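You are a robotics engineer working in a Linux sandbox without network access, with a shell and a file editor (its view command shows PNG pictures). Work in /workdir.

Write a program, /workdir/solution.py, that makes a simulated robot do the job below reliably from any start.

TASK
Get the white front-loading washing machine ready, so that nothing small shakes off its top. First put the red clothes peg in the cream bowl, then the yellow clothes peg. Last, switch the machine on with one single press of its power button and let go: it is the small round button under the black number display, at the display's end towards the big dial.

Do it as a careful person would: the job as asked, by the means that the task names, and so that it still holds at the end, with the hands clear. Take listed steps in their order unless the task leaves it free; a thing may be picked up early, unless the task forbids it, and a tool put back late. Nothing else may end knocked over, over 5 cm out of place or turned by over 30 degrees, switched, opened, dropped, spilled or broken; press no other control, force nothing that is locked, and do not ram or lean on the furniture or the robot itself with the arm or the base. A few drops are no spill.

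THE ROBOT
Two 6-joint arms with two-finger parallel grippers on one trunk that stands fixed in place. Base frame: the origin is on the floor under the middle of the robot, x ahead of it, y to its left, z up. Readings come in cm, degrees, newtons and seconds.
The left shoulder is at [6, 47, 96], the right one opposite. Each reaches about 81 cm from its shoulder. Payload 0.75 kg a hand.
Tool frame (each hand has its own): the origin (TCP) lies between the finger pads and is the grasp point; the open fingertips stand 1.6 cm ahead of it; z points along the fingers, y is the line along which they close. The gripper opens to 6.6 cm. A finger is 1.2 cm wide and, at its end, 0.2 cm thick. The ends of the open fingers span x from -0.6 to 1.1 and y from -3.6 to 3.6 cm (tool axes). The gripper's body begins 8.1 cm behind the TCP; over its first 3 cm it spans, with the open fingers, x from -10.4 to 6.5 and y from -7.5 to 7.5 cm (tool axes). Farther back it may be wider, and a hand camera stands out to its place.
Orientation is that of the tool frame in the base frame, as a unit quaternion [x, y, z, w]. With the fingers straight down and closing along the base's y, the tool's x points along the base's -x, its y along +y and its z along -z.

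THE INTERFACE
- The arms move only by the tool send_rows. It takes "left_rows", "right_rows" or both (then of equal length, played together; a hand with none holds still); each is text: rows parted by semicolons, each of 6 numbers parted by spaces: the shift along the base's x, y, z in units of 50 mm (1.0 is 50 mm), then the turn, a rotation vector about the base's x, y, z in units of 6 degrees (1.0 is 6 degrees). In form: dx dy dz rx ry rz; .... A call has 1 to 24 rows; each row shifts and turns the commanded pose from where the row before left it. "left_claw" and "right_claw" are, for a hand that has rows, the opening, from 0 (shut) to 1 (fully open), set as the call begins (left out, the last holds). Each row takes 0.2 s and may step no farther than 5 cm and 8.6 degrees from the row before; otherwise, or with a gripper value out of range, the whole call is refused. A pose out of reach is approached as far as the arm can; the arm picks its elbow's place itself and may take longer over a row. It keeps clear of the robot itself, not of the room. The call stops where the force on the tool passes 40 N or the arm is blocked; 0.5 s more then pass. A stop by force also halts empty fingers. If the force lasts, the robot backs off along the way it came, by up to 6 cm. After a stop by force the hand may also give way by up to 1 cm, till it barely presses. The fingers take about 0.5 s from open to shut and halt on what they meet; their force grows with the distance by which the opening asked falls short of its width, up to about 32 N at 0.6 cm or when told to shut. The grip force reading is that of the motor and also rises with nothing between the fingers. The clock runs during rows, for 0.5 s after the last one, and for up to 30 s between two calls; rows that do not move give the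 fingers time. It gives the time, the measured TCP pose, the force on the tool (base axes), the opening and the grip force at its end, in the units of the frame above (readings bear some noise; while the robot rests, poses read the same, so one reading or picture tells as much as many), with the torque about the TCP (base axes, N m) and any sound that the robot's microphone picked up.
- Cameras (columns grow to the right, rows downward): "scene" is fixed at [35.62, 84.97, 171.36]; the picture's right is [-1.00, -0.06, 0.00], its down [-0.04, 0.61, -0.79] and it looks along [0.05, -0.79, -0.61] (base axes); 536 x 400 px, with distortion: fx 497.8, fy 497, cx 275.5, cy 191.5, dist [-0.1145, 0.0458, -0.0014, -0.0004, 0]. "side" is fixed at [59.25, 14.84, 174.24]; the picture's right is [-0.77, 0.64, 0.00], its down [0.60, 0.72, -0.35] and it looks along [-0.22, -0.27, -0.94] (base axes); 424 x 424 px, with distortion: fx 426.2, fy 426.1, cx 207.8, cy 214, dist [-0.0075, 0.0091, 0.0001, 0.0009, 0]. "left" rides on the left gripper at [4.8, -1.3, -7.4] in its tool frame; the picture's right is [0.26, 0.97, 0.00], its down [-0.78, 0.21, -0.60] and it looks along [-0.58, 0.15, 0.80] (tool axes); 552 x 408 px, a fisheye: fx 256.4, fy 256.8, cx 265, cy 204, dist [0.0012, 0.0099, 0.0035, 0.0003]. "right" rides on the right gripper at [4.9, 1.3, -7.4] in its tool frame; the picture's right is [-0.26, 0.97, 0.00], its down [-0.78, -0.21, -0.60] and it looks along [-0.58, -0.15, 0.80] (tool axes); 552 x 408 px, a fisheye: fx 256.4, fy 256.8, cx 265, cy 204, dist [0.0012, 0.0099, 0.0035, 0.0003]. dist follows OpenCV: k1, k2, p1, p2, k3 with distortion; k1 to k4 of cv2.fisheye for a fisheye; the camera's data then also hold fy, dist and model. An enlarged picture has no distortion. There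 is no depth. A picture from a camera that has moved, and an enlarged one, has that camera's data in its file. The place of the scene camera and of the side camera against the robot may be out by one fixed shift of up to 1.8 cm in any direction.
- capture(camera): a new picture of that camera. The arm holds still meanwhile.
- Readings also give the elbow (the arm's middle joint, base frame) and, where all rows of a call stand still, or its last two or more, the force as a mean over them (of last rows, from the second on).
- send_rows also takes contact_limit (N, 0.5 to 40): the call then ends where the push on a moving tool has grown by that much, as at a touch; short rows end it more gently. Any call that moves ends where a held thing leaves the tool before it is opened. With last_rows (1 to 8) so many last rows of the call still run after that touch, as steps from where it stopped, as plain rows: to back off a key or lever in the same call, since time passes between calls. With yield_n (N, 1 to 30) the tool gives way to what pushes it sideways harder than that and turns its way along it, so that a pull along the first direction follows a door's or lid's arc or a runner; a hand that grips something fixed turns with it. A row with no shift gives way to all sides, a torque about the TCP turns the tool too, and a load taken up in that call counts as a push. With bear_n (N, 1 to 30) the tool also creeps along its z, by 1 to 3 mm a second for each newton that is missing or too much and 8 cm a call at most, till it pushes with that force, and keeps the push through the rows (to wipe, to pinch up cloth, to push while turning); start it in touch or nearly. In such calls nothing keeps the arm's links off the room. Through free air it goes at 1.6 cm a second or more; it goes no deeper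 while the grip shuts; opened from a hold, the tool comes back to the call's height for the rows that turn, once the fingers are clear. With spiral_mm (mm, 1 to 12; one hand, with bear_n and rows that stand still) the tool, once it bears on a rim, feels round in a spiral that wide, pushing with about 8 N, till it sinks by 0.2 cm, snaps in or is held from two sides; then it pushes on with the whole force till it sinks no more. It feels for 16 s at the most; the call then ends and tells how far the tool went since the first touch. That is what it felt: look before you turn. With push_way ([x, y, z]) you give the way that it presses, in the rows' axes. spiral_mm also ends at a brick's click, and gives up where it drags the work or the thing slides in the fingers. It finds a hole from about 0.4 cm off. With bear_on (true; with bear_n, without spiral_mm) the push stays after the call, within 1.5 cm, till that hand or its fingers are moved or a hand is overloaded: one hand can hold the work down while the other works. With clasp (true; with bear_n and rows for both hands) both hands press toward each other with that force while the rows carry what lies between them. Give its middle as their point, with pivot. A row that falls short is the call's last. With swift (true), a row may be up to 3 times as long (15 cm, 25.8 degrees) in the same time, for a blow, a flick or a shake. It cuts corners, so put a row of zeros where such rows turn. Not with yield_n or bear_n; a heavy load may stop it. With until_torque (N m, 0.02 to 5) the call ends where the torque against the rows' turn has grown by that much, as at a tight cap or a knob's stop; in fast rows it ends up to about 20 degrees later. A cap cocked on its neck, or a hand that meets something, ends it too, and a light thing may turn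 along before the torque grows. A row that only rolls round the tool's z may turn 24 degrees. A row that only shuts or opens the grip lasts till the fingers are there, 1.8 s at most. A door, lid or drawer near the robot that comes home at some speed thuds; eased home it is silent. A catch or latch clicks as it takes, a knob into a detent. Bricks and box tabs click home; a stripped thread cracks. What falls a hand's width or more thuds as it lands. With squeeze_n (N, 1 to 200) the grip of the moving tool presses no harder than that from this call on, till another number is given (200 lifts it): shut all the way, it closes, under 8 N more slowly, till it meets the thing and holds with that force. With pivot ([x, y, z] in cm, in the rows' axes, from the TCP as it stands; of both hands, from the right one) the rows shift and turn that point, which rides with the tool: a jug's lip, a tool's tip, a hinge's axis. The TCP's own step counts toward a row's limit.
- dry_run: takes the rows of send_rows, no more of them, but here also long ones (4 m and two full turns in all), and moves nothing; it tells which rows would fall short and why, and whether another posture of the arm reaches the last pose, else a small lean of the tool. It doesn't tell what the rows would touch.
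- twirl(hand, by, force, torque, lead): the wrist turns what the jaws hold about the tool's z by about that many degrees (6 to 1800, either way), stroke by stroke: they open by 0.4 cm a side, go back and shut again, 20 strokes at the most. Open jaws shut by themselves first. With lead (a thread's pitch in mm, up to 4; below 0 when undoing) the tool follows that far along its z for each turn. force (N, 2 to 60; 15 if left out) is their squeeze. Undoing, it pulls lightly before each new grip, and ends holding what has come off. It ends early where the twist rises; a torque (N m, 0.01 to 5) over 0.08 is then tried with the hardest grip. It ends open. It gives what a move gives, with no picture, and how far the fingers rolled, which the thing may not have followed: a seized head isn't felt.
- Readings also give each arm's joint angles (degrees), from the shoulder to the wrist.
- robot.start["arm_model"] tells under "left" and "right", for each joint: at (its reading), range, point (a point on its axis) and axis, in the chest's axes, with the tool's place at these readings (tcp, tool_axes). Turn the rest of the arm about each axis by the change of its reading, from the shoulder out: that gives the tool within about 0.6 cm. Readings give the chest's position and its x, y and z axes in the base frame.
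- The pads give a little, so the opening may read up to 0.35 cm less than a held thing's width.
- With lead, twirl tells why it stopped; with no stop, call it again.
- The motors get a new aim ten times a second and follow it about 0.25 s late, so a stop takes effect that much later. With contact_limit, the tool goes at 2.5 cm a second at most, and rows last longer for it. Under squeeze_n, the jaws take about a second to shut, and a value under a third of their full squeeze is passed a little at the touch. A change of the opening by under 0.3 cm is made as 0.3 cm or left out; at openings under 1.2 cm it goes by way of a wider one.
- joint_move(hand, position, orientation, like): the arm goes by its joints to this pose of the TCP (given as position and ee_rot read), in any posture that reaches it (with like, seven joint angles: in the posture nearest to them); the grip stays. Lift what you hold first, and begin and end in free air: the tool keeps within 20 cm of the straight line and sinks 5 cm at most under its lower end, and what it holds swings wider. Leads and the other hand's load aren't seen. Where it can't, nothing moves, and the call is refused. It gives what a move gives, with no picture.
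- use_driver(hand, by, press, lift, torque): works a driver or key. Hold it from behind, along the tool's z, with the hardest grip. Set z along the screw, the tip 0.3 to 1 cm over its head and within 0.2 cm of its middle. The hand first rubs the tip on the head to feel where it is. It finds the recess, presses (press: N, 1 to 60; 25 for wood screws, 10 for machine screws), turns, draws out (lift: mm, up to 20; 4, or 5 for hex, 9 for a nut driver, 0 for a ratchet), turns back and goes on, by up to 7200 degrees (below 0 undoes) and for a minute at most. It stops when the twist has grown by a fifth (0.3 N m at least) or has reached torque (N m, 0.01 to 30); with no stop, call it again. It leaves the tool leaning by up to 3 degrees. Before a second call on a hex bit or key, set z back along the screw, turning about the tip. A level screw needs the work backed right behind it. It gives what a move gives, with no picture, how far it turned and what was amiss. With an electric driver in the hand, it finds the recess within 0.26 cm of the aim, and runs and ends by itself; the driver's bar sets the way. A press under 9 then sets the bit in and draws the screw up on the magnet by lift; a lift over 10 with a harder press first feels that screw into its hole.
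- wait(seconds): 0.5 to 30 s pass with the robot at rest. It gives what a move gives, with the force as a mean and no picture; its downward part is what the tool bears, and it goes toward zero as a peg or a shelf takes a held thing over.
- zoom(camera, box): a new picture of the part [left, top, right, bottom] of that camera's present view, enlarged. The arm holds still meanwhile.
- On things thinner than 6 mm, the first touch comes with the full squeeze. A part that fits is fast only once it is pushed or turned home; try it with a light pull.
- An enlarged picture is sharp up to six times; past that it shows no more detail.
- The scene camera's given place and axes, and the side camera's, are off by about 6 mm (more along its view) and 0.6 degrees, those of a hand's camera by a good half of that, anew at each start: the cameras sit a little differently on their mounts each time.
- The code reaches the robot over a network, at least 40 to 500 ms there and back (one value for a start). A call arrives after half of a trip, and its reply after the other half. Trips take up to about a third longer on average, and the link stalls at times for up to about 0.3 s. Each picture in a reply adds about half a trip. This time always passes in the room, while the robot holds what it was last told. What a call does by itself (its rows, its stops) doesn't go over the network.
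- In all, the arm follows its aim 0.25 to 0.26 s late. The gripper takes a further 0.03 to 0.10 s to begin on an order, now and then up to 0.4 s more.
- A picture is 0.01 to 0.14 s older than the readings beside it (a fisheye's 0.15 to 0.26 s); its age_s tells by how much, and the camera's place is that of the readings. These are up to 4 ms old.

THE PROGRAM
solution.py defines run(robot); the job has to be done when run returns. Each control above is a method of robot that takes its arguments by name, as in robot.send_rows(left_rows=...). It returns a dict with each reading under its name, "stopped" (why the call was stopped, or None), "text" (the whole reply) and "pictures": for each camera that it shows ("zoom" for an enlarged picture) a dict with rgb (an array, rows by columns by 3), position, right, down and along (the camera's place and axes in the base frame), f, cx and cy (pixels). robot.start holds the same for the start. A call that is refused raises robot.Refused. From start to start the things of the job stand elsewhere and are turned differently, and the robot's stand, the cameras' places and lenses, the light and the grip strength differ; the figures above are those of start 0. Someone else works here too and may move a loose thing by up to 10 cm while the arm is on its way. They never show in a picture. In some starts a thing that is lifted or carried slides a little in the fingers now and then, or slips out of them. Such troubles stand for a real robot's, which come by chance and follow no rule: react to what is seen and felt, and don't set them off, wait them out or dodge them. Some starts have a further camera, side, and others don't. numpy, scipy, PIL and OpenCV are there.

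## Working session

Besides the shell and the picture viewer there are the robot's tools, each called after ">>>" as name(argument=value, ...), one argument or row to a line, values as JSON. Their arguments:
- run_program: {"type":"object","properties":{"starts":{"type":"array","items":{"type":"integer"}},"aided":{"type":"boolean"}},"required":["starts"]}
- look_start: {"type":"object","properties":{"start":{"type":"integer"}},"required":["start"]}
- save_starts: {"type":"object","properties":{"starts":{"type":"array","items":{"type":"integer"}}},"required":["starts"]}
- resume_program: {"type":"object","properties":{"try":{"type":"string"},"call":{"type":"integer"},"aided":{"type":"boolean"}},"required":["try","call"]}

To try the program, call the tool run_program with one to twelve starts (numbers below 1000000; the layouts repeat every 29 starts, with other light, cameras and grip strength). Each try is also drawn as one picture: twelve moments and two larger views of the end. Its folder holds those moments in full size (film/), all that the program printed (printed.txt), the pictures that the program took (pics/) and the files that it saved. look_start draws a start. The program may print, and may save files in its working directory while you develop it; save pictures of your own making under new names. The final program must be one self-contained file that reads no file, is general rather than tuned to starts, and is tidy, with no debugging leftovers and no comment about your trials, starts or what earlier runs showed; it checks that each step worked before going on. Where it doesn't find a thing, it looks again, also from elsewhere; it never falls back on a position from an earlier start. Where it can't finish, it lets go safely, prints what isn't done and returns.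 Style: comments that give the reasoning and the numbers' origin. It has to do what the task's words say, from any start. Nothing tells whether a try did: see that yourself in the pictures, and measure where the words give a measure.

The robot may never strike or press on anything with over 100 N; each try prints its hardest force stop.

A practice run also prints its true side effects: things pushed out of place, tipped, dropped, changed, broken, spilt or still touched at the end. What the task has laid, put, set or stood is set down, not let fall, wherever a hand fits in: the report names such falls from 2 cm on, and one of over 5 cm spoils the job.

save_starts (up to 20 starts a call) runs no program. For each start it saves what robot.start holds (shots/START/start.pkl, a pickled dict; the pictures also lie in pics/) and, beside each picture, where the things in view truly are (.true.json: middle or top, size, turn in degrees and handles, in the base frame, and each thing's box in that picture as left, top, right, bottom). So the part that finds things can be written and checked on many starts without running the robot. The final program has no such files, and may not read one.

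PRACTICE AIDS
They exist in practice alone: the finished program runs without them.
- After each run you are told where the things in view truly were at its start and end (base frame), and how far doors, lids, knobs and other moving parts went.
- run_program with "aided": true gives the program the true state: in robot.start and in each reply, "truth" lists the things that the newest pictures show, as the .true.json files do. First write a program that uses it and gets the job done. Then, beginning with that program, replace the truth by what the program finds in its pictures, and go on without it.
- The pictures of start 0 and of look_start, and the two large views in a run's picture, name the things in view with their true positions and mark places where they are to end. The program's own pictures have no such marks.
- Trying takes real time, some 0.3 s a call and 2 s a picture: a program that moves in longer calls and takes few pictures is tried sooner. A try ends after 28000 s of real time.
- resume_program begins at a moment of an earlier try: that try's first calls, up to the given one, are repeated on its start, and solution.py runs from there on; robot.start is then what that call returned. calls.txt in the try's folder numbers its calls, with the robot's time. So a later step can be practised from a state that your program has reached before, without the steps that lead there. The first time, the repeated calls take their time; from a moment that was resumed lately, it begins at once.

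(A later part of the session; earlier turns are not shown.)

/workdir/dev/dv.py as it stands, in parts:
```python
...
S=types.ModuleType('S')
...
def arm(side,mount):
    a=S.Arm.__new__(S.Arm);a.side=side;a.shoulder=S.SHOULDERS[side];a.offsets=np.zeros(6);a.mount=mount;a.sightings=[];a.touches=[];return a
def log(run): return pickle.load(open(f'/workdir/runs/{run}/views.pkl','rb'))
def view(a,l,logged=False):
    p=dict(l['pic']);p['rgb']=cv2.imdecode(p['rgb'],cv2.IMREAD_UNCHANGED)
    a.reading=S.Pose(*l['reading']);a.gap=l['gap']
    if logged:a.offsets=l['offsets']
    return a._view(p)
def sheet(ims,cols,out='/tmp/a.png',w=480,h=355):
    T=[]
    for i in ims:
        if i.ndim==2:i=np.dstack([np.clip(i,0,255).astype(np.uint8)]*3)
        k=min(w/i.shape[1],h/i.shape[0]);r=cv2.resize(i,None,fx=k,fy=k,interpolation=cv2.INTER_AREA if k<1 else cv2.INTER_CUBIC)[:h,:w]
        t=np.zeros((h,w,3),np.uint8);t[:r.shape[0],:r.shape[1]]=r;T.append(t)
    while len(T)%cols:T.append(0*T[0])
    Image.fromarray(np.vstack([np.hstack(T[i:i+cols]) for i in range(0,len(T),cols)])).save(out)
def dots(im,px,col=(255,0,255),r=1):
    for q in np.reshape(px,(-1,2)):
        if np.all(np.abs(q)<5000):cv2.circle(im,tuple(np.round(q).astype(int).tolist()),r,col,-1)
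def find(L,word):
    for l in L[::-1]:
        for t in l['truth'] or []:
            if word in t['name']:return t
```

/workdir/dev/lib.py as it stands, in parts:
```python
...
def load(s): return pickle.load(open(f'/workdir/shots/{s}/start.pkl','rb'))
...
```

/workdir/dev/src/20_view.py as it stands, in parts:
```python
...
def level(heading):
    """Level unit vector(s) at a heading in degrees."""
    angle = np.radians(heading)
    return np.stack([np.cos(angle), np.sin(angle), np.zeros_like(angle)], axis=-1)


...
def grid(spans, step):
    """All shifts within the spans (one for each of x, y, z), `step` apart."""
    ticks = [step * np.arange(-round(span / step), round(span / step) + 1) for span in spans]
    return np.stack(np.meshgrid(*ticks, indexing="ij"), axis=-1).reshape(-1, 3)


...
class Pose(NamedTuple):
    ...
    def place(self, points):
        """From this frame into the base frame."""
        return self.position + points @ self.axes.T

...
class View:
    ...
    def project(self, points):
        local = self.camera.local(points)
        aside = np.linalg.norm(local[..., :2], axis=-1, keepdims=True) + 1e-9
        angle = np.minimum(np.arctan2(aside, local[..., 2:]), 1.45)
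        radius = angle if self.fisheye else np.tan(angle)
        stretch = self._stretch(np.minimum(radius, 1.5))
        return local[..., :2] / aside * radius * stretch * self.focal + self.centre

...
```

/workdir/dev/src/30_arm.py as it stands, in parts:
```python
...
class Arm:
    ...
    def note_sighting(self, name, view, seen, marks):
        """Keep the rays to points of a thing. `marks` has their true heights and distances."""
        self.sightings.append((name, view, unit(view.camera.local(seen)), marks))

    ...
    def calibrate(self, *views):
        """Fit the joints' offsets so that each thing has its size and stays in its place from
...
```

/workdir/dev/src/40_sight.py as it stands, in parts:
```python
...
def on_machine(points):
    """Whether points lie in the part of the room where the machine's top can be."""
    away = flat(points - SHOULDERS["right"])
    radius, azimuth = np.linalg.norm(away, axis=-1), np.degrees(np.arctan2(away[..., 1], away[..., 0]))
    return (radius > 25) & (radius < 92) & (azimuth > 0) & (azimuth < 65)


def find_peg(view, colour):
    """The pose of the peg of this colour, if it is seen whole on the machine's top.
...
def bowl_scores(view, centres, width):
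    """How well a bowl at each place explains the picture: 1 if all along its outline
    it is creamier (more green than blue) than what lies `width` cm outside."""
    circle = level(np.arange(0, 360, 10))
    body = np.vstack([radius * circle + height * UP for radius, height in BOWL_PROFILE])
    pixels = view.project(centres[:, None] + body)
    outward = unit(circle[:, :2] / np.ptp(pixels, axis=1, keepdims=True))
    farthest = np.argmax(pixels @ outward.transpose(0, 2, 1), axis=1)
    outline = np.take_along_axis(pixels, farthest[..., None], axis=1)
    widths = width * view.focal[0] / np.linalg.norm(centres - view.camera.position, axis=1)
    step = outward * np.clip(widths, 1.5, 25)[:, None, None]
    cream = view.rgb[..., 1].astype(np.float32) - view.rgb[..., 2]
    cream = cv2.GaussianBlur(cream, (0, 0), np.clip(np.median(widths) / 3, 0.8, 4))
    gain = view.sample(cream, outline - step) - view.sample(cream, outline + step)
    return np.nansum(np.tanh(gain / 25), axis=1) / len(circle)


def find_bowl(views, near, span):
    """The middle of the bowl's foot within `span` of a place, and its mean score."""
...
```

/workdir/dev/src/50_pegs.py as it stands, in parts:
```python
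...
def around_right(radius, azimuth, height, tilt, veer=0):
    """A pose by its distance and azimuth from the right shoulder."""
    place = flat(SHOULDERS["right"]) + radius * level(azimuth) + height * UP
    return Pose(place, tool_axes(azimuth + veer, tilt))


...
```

```bash
cd /workdir/dev; cat src/50_pegs.py src/60_button.py src/90_run.py
```

```text
# ---------------------------------------------------------------- the machine's top

def around_right(radius, azimuth, height, tilt, veer=0):
    """A pose by its distance and azimuth from the right shoulder."""
    place = flat(SHOULDERS["right"]) + radius * level(azimuth) + height * UP
    return Pose(place, tool_axes(azimuth + veer, tilt))


def azimuth_of(place):
    return heading_of(place - SHOULDERS["right"])


# Looks over the top, from postures unlike enough to tell the joints' offsets apart. They are
# high enough for a hand that is 3 cm off, and higher still only beside the cupboard.
SURVEY = [around_right(38, 45, 106, 15), around_right(44, 48, 101, 40, -35),
          around_right(45, 38, 103, 47, 0), around_right(44, 27, 99, 35, 25),
          around_right(47, 22, 99, 50, -5)]
FURTHER_SURVEY = [around_right(52, 28, 98, 25, -20), around_right(52, 42, 99, 35, 15),
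                  around_right(55, 33, 100, 52, 0), around_right(34, 36, 98, 20, -15)]
# Folded in this far, the arm swings past the cupboard's corner.
TUCKED = 35.0, 96.0, 45.0  # radius, height, tilt


class Worktop:
    """What the right arm knows of the things on the machine."""

    def __init__(self, arm):
        self.arm = arm
        self.pegs = {}  # of those outside the bowl: colour to pose
        self.handled = {"red": 0, "yellow": 0}  # how often the hand has been at each
        self.in_bowl = []
        self.bowl = None
        self.views, self.carton = [], None

    def observe(self, colours):
        """Look, calibrate on the pegs, and bring the places up to date. Tells which were seen."""
        arm, view, seen = self.arm, self.arm.look(), {}
        for colour in colours:
            peg = find_peg(view, colour)
            if peg is not None and not self.over_bowl(peg.position):
                close = arm.zoom(view, peg.position, 6.0)
                peg = find_peg(close, colour)
                if peg is not None:
                    seen[colour] = close, close.project(peg.place(PEG_ENDS))
                    arm.note_sighting((colour, self.handled[colour]), close, peg.place(PEG_ENDS),
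                                      PEG_ENDS + PEG_LEVEL * UP)
        self.views = self.views[-7:] + [view]
        arm.calibrate(*self.views, *(close for close, _ in seen.values()))
        for colour, (close, pixels) in seen.items():
            mouth, tail = close.on_level(pixels, PEG_LEVEL)
            self.pegs[colour] = Pose((mouth + tail) / 2, turn([0, 0, heading_of(mouth - tail)]))
        carton = np.vstack([find_carton(view) for view in self.views])
        self.carton = cKDTree(carton[:, :2]) if len(carton) else None
        return seen

    def over_bowl(self, place):
        return self.bowl is not None and np.linalg.norm(flat(place - self.bowl)) < BOWL_PROFILE[0, 0] + 1

    def floor(self, points, but=None):
        """How low each point may be lowered for the bowl, the carton and the other peg."""
        # The bowl's wall, thickened by 0.8 cm each way for the errors of sight and motion.
        height = np.interp(np.linalg.norm(flat(points - self.bowl), axis=-1),
                           [3.1, 4.4, 5.4, 6.1, 8.05, 8.1], [0.9, 2.0, 4.0, 6.9, 6.9, -np.inf])
        if self.carton is not None:
            near = self.carton.query(points[..., :2], distance_upper_bound=2.0)[0] < 2.0
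            height[near] = CARTON_HEIGHT + 2
        for colour, peg in self.pegs.items():
            if colour != but:
                near = np.all(np.abs(peg.local(points)[..., :2]) < [4.0, 1.3], axis=-1)
                height[near] = np.maximum(height[near], 1.4)
        return TOP + height

    def headroom(self, pose, gap, but=None):
        """How far the hand, with what it holds, could sink from the pose."""
        body = pose.place(HAND_BODY)
        rest = pose.place(np.vstack([finger_points(gap, -1), finger_points(gap, 1), self.arm.held]))
        return min(np.min(body[:, 2] - np.maximum(self.floor(body, but), TOP + 0.8)),
                   np.min(rest[:, 2] - self.floor(rest, but)))

    def under_cupboard(self, pose):
        """Whether hand and forearm (3.5 cm in radius) stay 1.5 cm clear of the cupboard."""
        (_, elbow), (_, wrist) = self.arm.joints(pose)[2:4]
        points = np.vstack([pose.place(HAND_BODY), np.linspace(elbow, wrist, 12) + 3.5 * UP])
        aside = (points - self.arm.shoulder) @ level(CUPBOARD_HEADING - 90)
        return not np.any((aside > CUPBOARD_ASIDE - 2.5) & (points[:, 2] > CUPBOARD_LEVEL - 1.5))

    def travel(self, pose, gap=None):
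        """Go to the pose by the lowest way that is free even if the arm sags."""
        arm = self.arm
        for lift, back in ((None, 0), (0, 0), (3, 0), (6, 0), (0, 10), (4, 10), (0, 20), (6, 20)):
            stops = [arm.pose, pose]
            if lift is not None:
                height = max(stop.position[2] for stop in stops) + lift
                stops[1:1] = [arm.within_reach(stop.shifted(
                    (height - stop.position[2]) * UP - back * level(azimuth_of(stop.position))))
                    for stop in stops]
            legs = list(zip(stops, stops[1:]))
            # Going straight up from where the hand is, or down to a checked pose, needs no room to sag.
            if all(self.under_cupboard(step) and (
                    self.headroom(step, max(gap or 0, arm.gap)) > SAG - 0.6
                    or np.linalg.norm(flat(start.position - end.position)) < 1.5 and len(legs) > 1
                    and start is not stops[1])
                   for start, end in legs for step in arm.path(start, end, np.linspace(0.1, 1, 10))):
                return arm.move(*stops[1:], gap=gap)
        raise Trouble("no free way for the right hand")

    def survey(self, colour):
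        """Look over the top until the peg and the bowl are found."""
        wanted = [other for other in self.handled if other not in self.in_bowl]
        self.pegs.pop(colour, None)
        for count, pose in enumerate(SURVEY + FURTHER_SURVEY, 1):
            if self.bowl is None:
                self.arm.move(pose, gap=FULL_GAP)
            else:
                self.travel(pose, FULL_GAP)
            self.observe(wanted)
            if count >= len(SURVEY):
                finds = [find_bowl([view], around_right(68, 30, TOP, 0).position, 28) for view in self.views]
                print("bowl finds", [(f[0][:2], round(f[1], 2)) for f in finds])
                bowl, score = max(finds, key=lambda find: find[1])
                if score > 0.35:
                    self.bowl = bowl
                if self.bowl is not None and colour in self.pegs:
                    return
        raise Trouble("the bowl was not found" if self.bowl is None else f"the {colour} peg was not found")

    def sight_bowl(self):
        """Measure the bowl from just in front of it; follow it if it has been moved."""
        arm = self.arm
        for before, height, tilt in ((6, 11, 40), (6, 11, 40), (16, 14, 55), (6, 11, 40), (6, 11, 40)):
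            azimuth = azimuth_of(self.bowl)
            height += max(0, -np.min(Pose(-TIP @ tool_axes(0, tilt).T, tool_axes(0, tilt)).place(
                np.vstack([arm.held, TIP]))[:, 2]) - 1.5)
            place = self.bowl - before * level(azimuth) + height * UP
            self.travel(arm.within_reach(tip_at(place, tool_axes(azimuth, tilt))),
                        None if len(arm.held) else FULL_GAP)
            view = arm.look()
            bowl, score = find_bowl([view], self.bowl, 13)
            print("bowl", self.bowl[:2], bowl[:2], round(score, 2))
            if score > 0.3:
                moved, self.bowl = np.linalg.norm(bowl - self.bowl), bowl
                if moved < 3 and before < 10:
                    close = arm.zoom(view, bowl + 4 * UP, 10)
                    self.bowl, score = find_bowl([close], bowl, 1.2)
                    print("   zoom", self.bowl[:2], round(score, 2))
                    return close
        raise Trouble("the bowl was lost from sight")


# ---------------------------------------------------------------- the pegs

class Grasp(NamedTuple):
    """A way to take a peg, apart from where that lies."""
    along: float  # from the peg's middle towards its mouth
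    twist: float  # the hand's heading less the peg's
    tilt: float
    lean: float
    gap: float

    def pose(self, peg):
        """With the fingertips on the top."""
        axes = tool_axes(heading_of(peg.axes[:, 0]) + self.twist, self.tilt, self.lean)
        pose = tip_at(peg.position + self.along * peg.axes[:, 0], axes, PINCH)
        return pose.shifted((TOP - pose.place(lowest_tip(axes, self.gap))[2]) * UP)


def lowest_tip(axes, gap):
    corners = np.array([(x, side * gap / 2, TIP[2]) for x in (-0.1, 0.89) for side in (-1, 1)])
    return corners[np.argmin(corners @ axes[2])]


LOW_HOVER, HIGH_HOVER = 4.0, 9.0


def choose_grasp(top, colour):
    """The plainest grasp that is in reach and clear. Best is square across the peg's spring.
    A far peg that lies crosswise has to be taken askew: the fingers straighten it as they shut."""
    arm, peg, options = top.arm, top.pegs[colour], []
    for along, about, skew, tilt, lean, tight in product(
            (0.5, 1.8, -1.0, 2.8, -2.4), (0, 180), range(-50, 51, 5), range(0, 51, 5),
            (0, -6, 6, -12, 12), (0, 0.8)):
        veer = wrap(heading_of(peg.axes[:, 0]) + about + skew - azimuth_of(peg.position))
        if abs(veer) < 100:
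            cost = (abs(skew) + 2.5 * abs(lean) + 0.25 * abs(tilt - 30) + 0.1 * abs(veer)
                    + 9 * abs(along - 0.5) + 10 * tight)
            options.append((cost, Grasp(along, about + skew, tilt, lean, 3.8 + 0.03 * abs(skew) - tight)))
    for _, grasp in sorted(options):
        pose = grasp.pose(peg)
        if (arm.stretch(pose.shifted(LOW_HOVER * UP)) < REACH and top.headroom(pose, grasp.gap, colour) >= 0
                and top.under_cupboard(pose.shifted(HIGH_HOVER * UP))):
            return grasp
    raise Trouble(f"the {colour} peg can't be reached")


def hover_over(top, colour):
    """Come down over the peg by looks, so that it is followed if someone moves it."""
    arm, close = top.arm, False
    for _ in range(7):
        grasp, expected = choose_grasp(top, colour), top.pegs[colour]
        print("grasp", colour, expected.position[:2], round(heading_of(expected.axes[:, 0])), grasp)
        if close:
            arm.approach(grasp.pose(expected).shifted(LOW_HOVER * UP), -3 * UP, 0.6, grasp.gap)
        else:
            top.travel(arm.within_reach(grasp.pose(expected).shifted(HIGH_HOVER * UP)), FULL_GAP)
        if colour not in top.observe([colour]):
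            raise Trouble(f"the {colour} peg is no longer where it was")
        peg = top.pegs[colour]
        still = np.linalg.norm(peg.position - expected.position) < 1.5 and abs(
            wrap(heading_of(peg.axes[:, 0]) - heading_of(expected.axes[:, 0]), 180)) < 12
        if close and still:
            if peg.axes[:, 0] @ expected.axes[:, 0] < 0:
                grasp = grasp._replace(twist=grasp.twist + 180)
            return grasp
        close = still
    raise Trouble(f"the {colour} peg does not stay in place")


def take(top, colour):
    arm = top.arm
    grasp = hover_over(top, colour)
    peg = top.pegs[colour]
    pose = grasp.pose(peg)
    arm.approach(pose.shifted(1.3 * UP), -3 * UP, 0.2)
    top.handled[colour] += 1
    # Feel for the top: in free air each step is followed to within 0.1 cm.
    tip, lost = lowest_tip(pose.axes, grasp.gap), 0
    while lost < 0.22 and arm.pose.place(tip)[2] > TOP - 1.0:
        lost = max(0, lost + 0.25 - arm.advance(-0.3 * UP))
        print("   down", round(lost, 2), arm.pose.place(tip) - pose.place(tip), arm.reply["right_force"])
    if lost >= 0.22:
        arm.note_touch(tip)
        arm.advance(lost * UP)
    arm.set_gap(0)
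    print("   shut", arm.gap, arm.reply["right_gripper_force"], arm.pose.place(tip) - pose.place(tip))
    if not 0.35 < arm.gap < 2.1:
        raise Trouble(f"the fingers missed the {colour} peg")
    # The shut fingers have turned the peg square to them.
    way = unit(np.cross(arm.pose.axes[:, 1], UP))
    way *= np.sign(way @ peg.axes[:, 0])
    middle = flat(arm.pose.place(PINCH)) - grasp.along * way + (arm.pose.place(tip)[2] + 0.5) * UP
    arm.held = arm.pose.local(Pose(middle, turn([0, 0, heading_of(way)])).place(PEG))
    del top.pegs[colour]
    arm.calibrate()
    arm.move(arm.pose.shifted((LOW_HOVER + SAG) * UP), step=1.5)
    check_hold(arm, colour)


def check_hold(arm, colour):
    print("   hold", arm.gap)
    if arm.gap < 0.35:
        raise Trouble(f"the {colour} peg slipped out")


def choose_release(top, gap):
    """The pose in reach that has the peg lowest over the bowl's middle."""
    arm, best, least = top.arm, None, np.inf
    middle = arm.held.mean(axis=0)
    for tilt, veer, beyond in product(np.arange(15, 63, 2.5), (0, -20, 20), np.arange(-2, 2.1, 0.5)):
        heading = azimuth_of(top.bowl) + veer
        pose = tip_at(top.bowl + beyond * level(heading) + 10 * UP, tool_axes(heading, tilt), middle)
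        # A peg that is in the bowl already lies 1 cm high.
        room = min(top.headroom(pose, gap), pose.place(arm.held)[:, 2].min() - TOP - 0.9 - 0.7 * len(top.in_bowl))
        pose = pose.shifted(-room * UP)
        cost = pose.place(middle)[2] + 0.15 * abs(beyond) + 0.01 * abs(veer)
        if cost < least and arm.stretch(pose.shifted(3 * UP)) < REACH + 0.3:
            best, least = pose, cost
    if best is None:
        raise Trouble("the bowl is out of reach")
    return best


def set_down(top, colour):
    arm = top.arm
    top.sight_bowl()
    check_hold(arm, colour)
    gap = arm.gap + 1.3
    pose = choose_release(top, gap)
    print("release", pose.place(arm.held.mean(axis=0)) - top.bowl, "tilt", round(np.degrees(np.arccos(-pose.axes[2, 2]))), round(arm.stretch(pose), 1))
    lowest = pose.place(np.vstack([arm.held, TIP]))[:, 2].min()
    above = arm.within_reach(pose.shifted((TOP + BOWL_HEIGHT + 2.5 - lowest) * UP))
    top.travel(above)
    arm.approach(pose.shifted(3 * UP), -3 * UP, 0.2)
    arm.advance(-(arm.pose.position - pose.position)[2] * UP)
    print("   at", arm.pose.place(TIP) - pose.place(TIP))
    check_hold(arm, colour)
    arm.set_gap(gap)
    arm.held = NOTHING
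    arm.move(above.shifted(SAG * UP), step=1.5)


def put_away(top, colour):
    if colour not in top.pegs:
        top.survey(colour)
    top.sight_bowl()
    take(top, colour)
    set_down(top, colour)
    top.in_bowl.append(colour)
    top.sight_bowl()


# ---------------------------------------------------------------- the power button

PRESSER = np.array([-0.1, 0.0, 1.6])  # the corner of the shut fingertips that leads


def facing(panel, place, veer=17, tilt=42):
    """The pose that has the presser at a place of the panel's frame."""
    inward = panel.axes[:, 0]
    fingers = tool_axes(heading_of(inward) + veer, tilt)[:, 2]
    across = unit(np.cross(inward, fingers))
    axes = np.column_stack([np.cross(across, fingers), across, fingers])
    return tip_at(panel.place(np.array(place, float)), axes, PRESSER)


def sight_panel(arm):
    view = arm.look()
    panel = find_display(view)
    if panel is None:
        return None
    arm.note_sighting("display", view, panel.place(DISPLAY), DISPLAY + BUTTON_LEVEL * UP)
    arm.calibrate(view)
    panel = find_display(view)
    print("panel", panel.position, turn_between(np.eye(3), panel.axes), arm.offsets)
    return Pose(panel.position, turn([0, 0, heading_of(panel.axes[:, 1]) - 90]))


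def switch_on(arm):
    arm.move(Pose(np.array([24.0, 13.0, 101.0]), tool_axes(-40, 44)))
    panel = sight_panel(arm)
    for place, veer, tilt in (((-12, -3, 20), -8, 38), ((-8, 4, 15), 10, 45), ((-4, -2, 12), 17, 42)):
        arm.move(facing(panel, place, veer, tilt))
        panel = sight_panel(arm) or panel
    inward = panel.axes[:, 0]
    arm.approach(facing(panel, (-2.2, 0, -0.2)), 3 * inward, 0.3)
    view = arm.look(panel.place(np.array([0, -1, 2.0])), 6)
    shift = align_dark(view, sides_of(panel.place(DISPLAY[[0, 1, 2, 3, 0]]), 30))
    print("shift", shift @ panel.axes)
    panel = panel.shifted(shift)
    arm.set_gap(0, squeeze_n=10)
    arm.approach(facing(panel, (-1.2, 0, -0.2)), 3 * inward)
    lost = 0
    for k in range(12):
        lost += 0.2 - arm.advance(0.2 * inward)
        print(round(lost, 2), panel.local(arm.pose.place(PRESSER)), arm.force @ panel.axes)
        if lost > 0.35:
            break
    arm.look(panel.position, 3)
    arm.move(facing(panel, (-4, 0, 0)), step=1.5)
    arm.move(facing(panel, (-6, -2, 13)), gap=FULL_GAP)
    arm.look()
    arm.look(panel.place(np.array([0, -4, 2.0])), 10)


def run(robot):
    left, right = Arm(robot, "left"), Arm(robot, "right")
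    left.move(Pose(np.array([28.0, 30.0, 106.0]), tool_axes(-40, 20)))
    radius, height, tilt = TUCKED
    azimuth = azimuth_of(right.pose.position)
    if azimuth < 25:
        right.move(around_right(radius, azimuth, height, tilt), around_right(radius, 45, height, tilt))
    top = Worktop(right)
    for colour in ("red", "yellow"):
        put_away(top, colour)
        print("offsets", right.offsets)
```

```bash
cd /workdir; ls . dev runs
```

```text
.:
dev
pics
runs
shots
solution.py
start0
summ.py

dev:
base.py
bowl0.py
build.sh
calib.py
dv.py
err0.py
fing.py
geo.py
grip.py
harness.py
lib.py
mont.py
panel0.py
pegshape.py
plot.py
reach.py
src
t_sight.py
t_size.py
tips0.py

runs:
003_start0
004_start0
005_start4
006_start11
006_start15
006_start5
006_start7
007_start1
007_start14
007_start16
007_start19
007_start21
007_start22
007_start7
007_start9
008_start14
008_start4
008_start7
009_start14
010_start14
010_start4
010_start7
011_start0
011_start1
```

```bash
cd /workdir/dev; cat ../runs/011_start0/printed.txt ../runs/011_start1/printed.txt; python3 -c "
from dv import *
ims=[]
for r in ('011_start0','011_start1'):
    L=log(r);print(r,len(L))
    for l in L[-3:]:
        ims.append(cv2.imdecode(l['pic']['rgb'],cv2.IMREAD_UNCHANGED))
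sheet(ims,3)
"
```

```text
bowl finds [(array([66.79, -9.8 ]), np.float32(0.43)), (array([66.74, -9.8 ]), np.float32(0.65)), (array([66.74, -9.8 ]), np.float32(0.65)), (array([66.89, -9.8 ]), np.float32(0.62)), (array([66.99, -9.8 ]), np.float32(0.61))]
bowl [66.74 -9.8 ] [66.74 -9.8 ] 0.71
   zoom [66.74 -9.8 ] 0.7
grasp red [ 51.29 -24.85] 23 Grasp(along=0.5, twist=0, tilt=30, lean=0, gap=3.8)
Traceback (most recent call last):
  File "solution.py", line 994, in run
    try: _run0(spy)
         ~~~~~^^^^^
  File "solution.py", line 964, in run
    put_away(top, colour)
    ~~~~~~~~^^^^^^^^^^^^^
  File "solution.py", line 896, in put_away
    take(top, colour)
    ~~~~^^^^^^^^^^^^^
  File "solution.py", line 821, in take
    grasp = hover_over(top, colour)
  File "solution.py", line 807, in hover_over
    raise Trouble(f"the {colour} peg is no longer where it was")
<run_path>.Trouble: the red peg is no longer where it was

calls 24 views 16
bowl finds [(array([75.69, -9.8 ]), np.float32(0.22)), (array([ 79.64, -30.2 ]), np.float32(0.22)), (array([ 80.99, -30.2 ]), np.float32(0.3)), (array([75.04, -0.55]), np.float32(0.21)), (array([ 80.99, -29.7 ]), np.float32(0.26))]
bowl finds [(array([75.99, -9.65]), np.float32(0.22)), (array([ 79.79, -30.2 ]), np.float32(0.22)), (array([ 80.99, -30.2 ]), np.float32(0.3)), (array([74.89, -0.7 ]), np.float32(0.21)), (array([ 80.99, -29.7 ]), np.float32(0.26)), (array([ 80.44, -30.2 ]), np.float32(0.34))]
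bowl finds [(array([75.69, -9.8 ]), np.float32(0.22)), (array([ 79.79, -30.2 ]), np.float32(0.22)), (array([ 80.99, -30.2 ]), np.float32(0.3)), (array([74.89, -0.7 ]), np.float32(0.21)), (array([ 80.99, -29.7 ]), np.float32(0.26)), (array([ 80.44, -30.2 ]), np.float32(0.34)), (array([ 69.04, -19.4 ]), np.float32(0.16))]
bowl finds [(array([76.09, -9.65]), np.float32(0.22)), (array([ 79.79, -30.2 ]), np.float32(0.22)), (array([ 80.99, -30.2 ]), np.float32(0.3)), (array([74.89, -0.7 ]), np.float32(0.21)), (array([ 80.99, -29.7 ]), np.float32(0.27)), (array([ 80.44, -30.2 ]), np.float32(0.34)), (array([ 53.94, -11.65]), np.float32(0.15)), (array([ 81.14, -30.3 ]), np.float32(0.32))]
bowl finds [(array([ 79.79, -30.2 ]), np.float32(0.22)), (array([ 80.99, -30.2 ]), np.float32(0.3)), (array([74.89, -0.7 ]), np.float32(0.21)), (array([ 81.24, -29.7 ]), np.float32(0.27)), (array([ 80.44, -30.2 ]), np.float32(0.35)), (array([ 53.94, -11.65]), np.float32(0.15)), (array([ 81.14, -30.3 ]), np.float32(0.32)), (array([ 80.94, -29.9 ]), np.float32(0.44))]
Traceback (most recent call last):
  File "solution.py", line 994, in run
    try: _run0(spy)
         ~~~~~^^^^^
  File "solution.py", line 964, in run
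    put_away(top, colour)
    ~~~~~~~~^^^^^^^^^^^^^
  File "solution.py", line 895, in put_away
    top.sight_bowl()
    ~~~~~~~~~~~~~~^^
  File "solution.py", line 736, in sight_bowl
    self.travel(arm.within_reach(tip_at(place, tool_axes(azimuth, tilt))),
    ~~~~~~~~~~~^^^^^^^^^^^^^^^^^^^^^^^^^^^^^^^^^^^^^^^^^^^^^^^^^^^^^^^^^^^
  File "solution.py", line 706, in travel
    raise Trouble("no free way for the right hand")
<run_path>.Trouble: no free way for the right hand

calls 34 views 24
011_start0 16
011_start1 24
```

View /tmp/a.png

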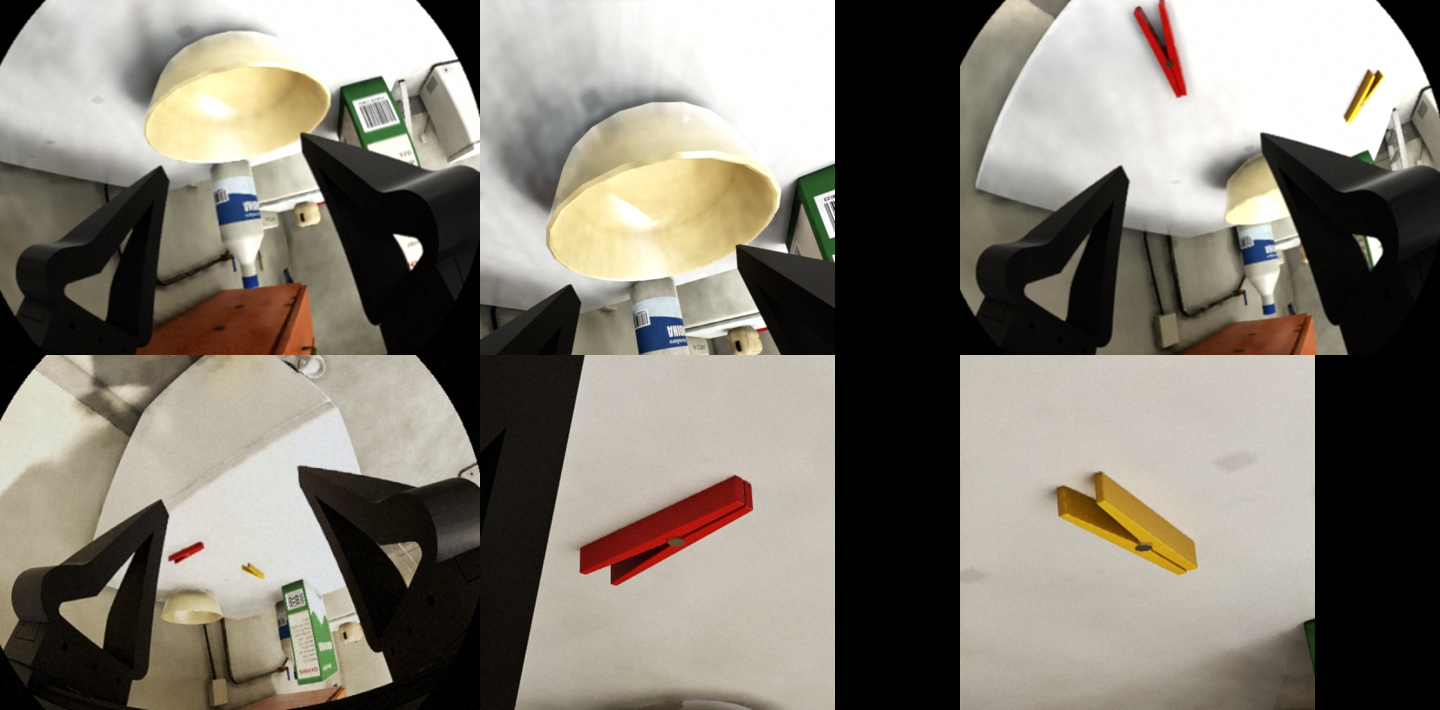

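```bash
cd /workdir; ls shots | tr '\n' ' '; ls shots/1 shots/1/pics; python3 -c "
import json,glob
f=glob.glob('shots/1/pics/*scene*.true.json')[0]
d=json.load(open(f))
for t in (d if isinstance(d,list) else d['things']): print(t)
"; cat dev/lib.py | head -80; sed -n 1,40p dev/calib.py; cat dev/t_sight.py
```

```text
0 1 10 11 12 13 14 15 16 17 18 19 2 20 21 22 23 24 25 26 27 28 29 3 30 31 32 33 34 35 36 37 38 39 4 5 6 7 8 9 shots/1:
pics
start.pkl

shots/1/pics:
000_left.json
000_left.png
000_left.true.json
000_right.json
000_right.png
000_right.true.json
000_scene.json
000_scene.png
000_scene.true.json
000_side.json
000_side.png
000_side.true.json
{'name': 'clothes peg', 'centre': [58.6, -29.4, 85.5], 'size': [7.2, 0.8, 1.0], 'yaw': 135.0, 'tilt': 4, 'foot_top_z': [85.0, 86.1], 'box': [171, 215, 201, 222]}
{'name': 'crumb bowl', 'centre': [79.6, -29.3, 88.2], 'size': [14.8, 14.1, 6.3], 'yaw': -51.0, 'tilt': 0, 'foot_top_z': [85.0, 91.3], 'box': [52, 211, 126, 273]}
{'name': 'clothes peg', 'centre': [66.5, -16.8, 85.5], 'size': [7.2, 0.8, 1.0], 'yaw': 42.0, 'tilt': 4, 'foot_top_z': [85.0, 86.1], 'box': [168, 253, 183, 282]}
{'name': 'washing machine power button', 'centre': [42.7, -4.5, 76.0], 'handles': [[42.6, -4.4, 76.0]], 'moves': 'slides', 'axis': [0.71, -0.71, 0.0], 'now': -0.0, 'shut_open': [0.0, 0.2]}
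{'name': 'right laundry drawer', 'centre': [54.4, -43.1, 129.6], 'handles': [[45.1, -33.8, 131.5]], 'moves': 'slides', 'axis': [-0.71, 0.71, 0.0], 'now': 0.0, 'shut_open': [0.0, 21.8], 'box': [79, -26, 241, 124]}
{'name': 'clothes peg jaw', 'centre': [57.9, -29.8, 85.5], 'handles': [[59.8, -32.2, 85.5]], 'moves': 'turns', 'axis': [0.05, 0.05, 1.0], 'pivot': [58.0, -29.4, 85.5], 'now': -0.0, 'shut_open': [0.0, 14.0], 'box': [173, 211, 202, 220]}
{'name': 'washing machine start button', 'centre': [35.3, -11.9, 76.0], 'handles': [[35.1, -11.8, 76.0]], 'moves': 'slides', 'axis': [0.71, -0.71, 0.0], 'now': -0.0, 'shut_open': [0.0, 0.2]}
{'name': 'washing machine program dial', 'centre': [53.1, 7.0, 77.6], 'handles': [[52.9, 7.2, 77.6]], 'moves': 'turns', 'axis': [0.71, -0.71, 0.0], 'pivot': [53.8, 6.3, 77.6], 'now': 0.0, 'shut_open': [0.0, 315.0], 'box': [287, 328, 301, 356]}
{'name': 'clothes peg jaw', 'centre': [66.1, -16.1, 85.5], 'handles': [[63.7, -17.8, 85.5]], 'moves': 'turns', 'axis': [0.04, -0.05, 1.0], 'pivot': [66.5, -16.2, 85.5], 'now': -0.0, 'shut_open': [0.0, 14.0], 'box': [170, 254, 189, 283]}
import json,glob,pickle,numpy as np,cv2
from PIL import Image
def load(s): return pickle.load(open(f'/workdir/shots/{s}/start.pkl','rb'))
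def truth(s):
    th={}
    for f in glob.glob(f'/workdir/shots/{s}/pics/*.true.json'):
        for t in json.load(open(f))['things']:
            th[(t['name'],tuple(t['centre']))]=t
    return list(th.values())
def Rc(p): return np.array([p['right'],p['down'],p['along']],float).T
def proj(p,P):
    P=np.atleast_2d(np.asarray(P,float)); c=(P-np.asarray(p['position']))@Rc(p)
    fy=p.get('fy',p['f']); d=p.get('dist'); m=p.get('model')
    if m=='fisheye':
        r=np.hypot(c[:,0],c[:,1])+1e-12; t=np.arctan2(r,c[:,2]); td=t*(1+d[0]*t**2+d[1]*t**4+d[2]*t**6+d[3]*t**8)
        x,y=c[:,0]/r*td,c[:,1]/r*td
    else:
        x,y=c[:,0]/c[:,2],c[:,1]/c[:,2]
        if d is not None:
            r2=x*x+y*y;k=1+d[0]*r2+d[1]*r2**2+d[4]*r2**3
            x,y=x*k+2*d[2]*x*y+d[3]*(r2+2*x*x),y*k+d[2]*(r2+2*y*y)+2*d[3]*x*y
    return np.c_[x*p['f']+p['cx'],y*fy+p['cy']]
def rays(p,uv):
    uv=np.atleast_2d(np.asarray(uv,float)); fy=p.get('fy',p['f']); d=p.get('dist'); m=p.get('model')
    x=(uv[:,0]-p['cx'])/p['f']; y=(uv[:,1]-p['cy'])/fy
    if m=='fisheye':
        td=np.hypot(x,y)+1e-12;t=td.copy()
        for _ in range(10): t=td/(1+d[0]*t**2+d[1]*t**4+d[2]*t**6+d[3]*t**8)
        c=np.c_[x/td*np.sin(t),y/td*np.sin(t),np.cos(t)]
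    else:
        x0,y0=x.copy(),y.copy()
        if d is not None:
          for _ in range(10):
            r2=x*x+y*y;k=1+d[0]*r2+d[1]*r2**2+d[4]*r2**3
            x,y=(x0-2*d[2]*x*y-d[3]*(r2+2*x*x))/k,(y0-d[2]*(r2+2*y*y)-2*d[3]*x*y)/k
        c=np.c_[x,y,np.ones_like(x)];c/=np.linalg.norm(c,axis=1)[:,None]
    return c@Rc(p).T
def onz(p,uv,z):
    r=rays(p,uv);o=np.asarray(p['position']);return o+r*((z-o[2])/r[:,2])[:,None]
U=np.array([1,-1,0])/2**.5; V=np.array([1,1,0])/2**.5; Z=np.array([0,0,1.])
def button(s):
    for t in truth(s):
        if 'dial' in t['name']: return np.array(t['centre'])+[-10.35,-11.55,-1.6]
def M(s,u,v,z): return button(s)*[1,1,0]+u*U+v*V+z*Z
def loadpic(path):
    p=json.load(open(path[:-4]+'.json')); p['rgb']=np.array(Image.open(path).convert('RGB')); return p
from lib import *
from scipy.spatial.transform import Rotation as Rot
from scipy.optimize import least_squares
import sys
def axes(model,q):
    R=np.eye(3);t=np.zeros(3);out=[]
    for k in range(7):
        a=np.array(model['axis'][k],float);p=np.array(model['point'][k])+[0,0,96]
        if not a.any():continue
        out.append((R@a,R@p+t))
        Rk=Rot.from_rotvec(a/np.linalg.norm(a)*np.radians(q[k]-model['at'][k])).as_matrix()
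        t=t+R@(p-Rk@p);R=R@Rk
    return out
def blobs(p,col):
    im=p['rgb'].astype(float);r,g,b=im.transpose(2,0,1);mx=im.max(2)+20
    s=(r-np.maximum(g,b))/mx if col=='red' else (np.minimum(r,g)-b)/mx*(r>0.9*g)
    m=(s>(0.35 if col=='red' else .42)).astype(np.uint8)
    m2=cv2.morphologyEx(m,cv2.MORPH_CLOSE,np.ones((5,5)))
    n,l,st,c=cv2.connectedComponentsWithStats(m2)
    dark=cv2.dilate((cv2.medianBlur(p['rgb'],5).max(2)<60).astype(np.uint8),np.ones((7,7)))
    for i in range(1,n):
        if st[i,4]<30:continue
        y,x=np.nonzero(l==i)
        if y.min()<2 or x.min()<2 or dark[y,x].mean()>.01:continue
        yield np.c_[x,y]
def truepegs(T):
    out=[]
    for t in T:
        if t['name']=='clothes peg':
            j=min([x for x in T if 'jaw' in x['name']],key=lambda x:np.linalg.norm(np.subtract(x['centre'],t['centre'])))
            piv=np.array(j['pivot']);a=np.radians(t['yaw']);d=np.array([np.cos(a),np.sin(a),0])
            out.append((piv-0.5*d,d))
    return sorted(out,key=lambda x:x[0][1])
def observe(p,col,c0):
    for uv in blobs(p,col):
        P=onz(p,uv,85.5);c=P.mean(0)
        if np.linalg.norm(c-c0)>9:continue
        w,v=np.linalg.eigh(np.cov(P[:,:2].T));a=np.r_[v[:,1],0];s=(P-c)@a
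        view=c-p['position'];sw=abs(view[:2]@a[:2]/view[2])*.5
        lo,hi=s.min()+sw,s.max()-sw
from dv import *
from calib import truepegs
import time,sys
ims=[]
for s in (7,9,14,19,21,22,1,16):
    L=log(f'007_start{s}');a=arm('right',L[0]['mount']);T=[t for l in L for t in l['truth']]
    T=list({(t['name'],tuple(t['centre'])):t for t in T}.values());tp=truepegs(T)
    if s==14 or tp[0][0][1]>tp[1][0][1]:pass
    V=[];t=time.time();o=''
    for k in range(5):
        v=view(a,L[k]);V.append(v)
        for c in('red','yellow'):
            p=S.find_peg(v,c);o+=c[0] if p else '-'
            if p:a.note_sighting(c,v,p.place(S.PEG_ENDS),S.PEG_ENDS+[0,0,85.5])
        o+=' '
    t1=time.time();a.calibrate(*V);t2=time.time()
    est={c:[] for c in('red','yellow')}
    for n,v,r,m in a.sightings:
        r=r@v.camera.axes.T;P=v.camera.position+r*((85.5-v.camera.position[2])/r[:,2])[:,None];est[n].append((P.mean(0),S.heading_of(P[0]-P[1])))
    sh=a.shoulder;d=np.mean([S.heading_of(e[0]-sh)-S.heading_of(tp[i][0]-sh) for i,c in enumerate(est) for e in est[c]]);back=lambda p:sh+S.turn([0,0,-d])@(p-sh)
    print(s,o,a.offsets,'az',round(d,2),'t',round(t1-t,1),round(t2-t1,1))
    for i,c in enumerate(est):print('    ',c,' '.join(f"{(back(e[0])-tp[i][0])[:2].round(1)}{S.wrap(e[1]-d-S.heading_of(tp[i][1])):.0f}" for e in est[c]))
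    B=np.array(find(L,'bowl')['centre']);t=time.time();b,sc=S.find_bowl(V[1:],np.array([66,-15,0]),26);print('    bowl',(back(b)-B)[:2],round(sc,2),round(time.time()-t,1),end=' | ')
    for v in V+[view(a,L[6])]:
        b1,sc=S.find_bowl([v],b,10);print((back(b1)-B)[:2].round(1),round(sc,2),end=' ')
    box=find(L,'powder');C=np.vstack([S.find_carton(v) for v in V]);print()
    if box and len(C):
        q=(np.array([back(c) for c in C])-box['centre'])@S.turn([0,0,-45]);print('    carton u',q[:,0].min().round(1),q[:,0].max().round(1),'v',q[:,1].min().round(1),len(C))
```

```bash
cd /workdir/dev; cat > t_bowl.py <<'E'
from dv import *
import sys,os,pickle
def prep():
    D={}
    for r in ['007_start%d'%s for s in (7,9,14,19,21,22,1,16)]+['011_start0','011_start1']:
        L=log(r);a=arm('right',L[0]['mount']);V=[]
        if r<'011':
            for k in range(5):
                v=view(a,L[k]);V.append(v)
                for c in('red','yellow'):
                    p=S.find_peg(v,c)
                    if p:a.note_sighting(c,v,p.place(S.PEG_ENDS),S.PEG_ENDS+[0,0,85.5])
            a.calibrate(*V);V.append(view(a,L[6]))
        else:
            a.offsets=L[-1]['offsets'];V=[view(a,l) for l in L if l['pic'].get('model')=='fisheye']
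        D[r]=(V,np.array(find(L,'bowl')['centre']))
    return D
D=prep()
for r,(V,B) in D.items():
    o=''
    for v in V:
        c=S.around_right(68,30,85,0).position+S.grid([28,28,0],1.2);c=c[S.on_machine(c)]
        sc=S.bowl_scores(v,c,1.0);far=np.linalg.norm((c-B)[:,:2],axis=1)>7
        b,s=S.find_bowl([v],B,4);f,fs=S.find_bowl([v],c[far][np.argmax(sc[far])],0)
        o+=f' {s:.2f}/{fs:.2f}'
    b,s=S.find_bowl(V[:5],S.around_right(68,30,85,0).position,28)
    print(r,o,'| all',(b-B)[:2],round(s,2))
E
time python3 t_bowl.py
python3 - <<'E'
import re
p='/workdir/dev/src/40_sight.py';s=open(p).read()
s=s.replace("""    cream = view.rgb[..., 1].astype(np.float32) - view.rgb[..., 2]
""","""    cream = np.log((view.rgb[..., 1] + np.float32(20)) / (view.rgb[..., 2] + np.float32(20)))
""").replace("np.tanh(gain / 25)","np.tanh(gain / 0.08)")
open(p,'w').write(s)
E
python3 t_bowl.py
```

```text
Traceback (most recent call last):
  File "/workdir/dev/t_bowl.py", line 18, in <module>
    D=prep()
  File "/workdir/dev/t_bowl.py", line 9, in prep
    v=view(a,L[k]);V.append(v)
  File "/workdir/dev/dv.py", line 15, in view
    return a._view(p)
           ~~~~~~~^^^
  File "<string>", line 416, in _view
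AttributeError: 'Arm' object has no attribute 'held'

real	0m0.380s
user	0m0.504s
sys	0m0.060s
Traceback (most recent call last):
  File "/workdir/dev/t_bowl.py", line 18, in <module>
    D=prep()
  File "/workdir/dev/t_bowl.py", line 9, in prep
    v=view(a,L[k]);V.append(v)
  File "/workdir/dev/dv.py", line 15, in view
    return a._view(p)
           ~~~~~~~^^^
  File "<string>", line 416, in _view
AttributeError: 'Arm' object has no attribute 'held'
```

```bash
cd /workdir/dev; sed -i 's/a.touches=\[\];return a/a.touches=[];a.held=S.NOTHING;a.clicks=0;return a/' dv.py; time python3 t_bowl.py
```

```text
007_start7  0.22/0.39 0.48/0.42 0.43/0.44 0.48/0.51 0.49/0.40 0.41/0.40 | all [ 0.74 -0.95] 0.39
007_start9  0.45/0.38 0.63/0.44 0.35/0.43 0.74/0.37 0.63/0.37 0.64/0.42 | all [2.79 1.85] 0.54
007_start14  0.01/0.35 0.46/0.35 0.23/0.37 0.29/0.48 0.46/0.35 0.49/0.30 | all [ 1.84 25.25] 0.28
007_start19  0.32/0.25 0.34/0.24 0.40/0.29 0.57/0.42 0.37/0.21 0.50/0.17 | all [0.14 0.6 ] 0.36
007_start21  0.31/0.34 0.47/0.37 0.40/0.31 0.44/0.33 0.51/0.21 0.50/0.19 | all [1.19 0.65] 0.39
007_start22  0.56/0.33 0.82/0.22 0.53/0.19 0.82/0.39 0.85/0.42 0.84/0.38 | all [1.04 0.5 ] 0.7
007_start1  0.00/0.39 0.25/0.35 0.28/0.26 0.12/0.41 0.20/0.37 0.10/0.38 | all [-2.86 28.6 ] 0.27
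007_start16  0.10/0.29 0.73/0.42 0.48/0.32 0.30/0.51 0.54/0.38 0.42/0.36 | all [ 1.39 -0.85] 0.39
011_start0  0.51/0.30 0.80/0.23 0.81/0.31 0.78/0.40 0.82/0.33 0.78/0.22 0.34/0.16 | all [ 0.74 -0.5 ] 0.73
011_start1  0.00/0.37 0.34/0.36 0.50/0.35 0.23/0.42 0.57/0.24 0.68/0.31 0.09/0.19 0.57/0.37 0.68/0.38 | all [ 0.79 -0.75] 0.31
real	0m12.945s
user	0m11.316s
sys	0m1.885s
```

```bash
cd /workdir/dev; cat > t_b2.py <<'E'
exec(open('t_bowl.py').read().split('for r,(V,B) in D')[0])
ims=[]
for r,ks in (('007_start7',(2,3)),('007_start14',(2,4)),('007_start1',(3,4)),('007_start16',(3,4))):
    V,B=D[r]
    for k in ks:
        v=V[k];im=v.rgb.copy()
        c=S.around_right(68,30,85,0).position+S.grid([28,28,0],1.2);c=c[S.on_machine(c)]
        sc=S.bowl_scores(v,c,1.0);far=np.linalg.norm((c-B)[:,:2],axis=1)>7
        f=c[far][np.argmax(sc[far])]
        cir=S.level(np.arange(0,360,15))
        dots(im,v.project(f+7.25*cir+6.25*S.UP));dots(im,v.project(f+4*cir))
        cream=np.log((v.rgb[...,1]+20.)/(v.rgb[...,2]+20.))
        ims+=[im,cream*500+60]
sheet(ims,4,w=440,h=325)
E
python3 t_b2.py
```

```text
(no output)
```

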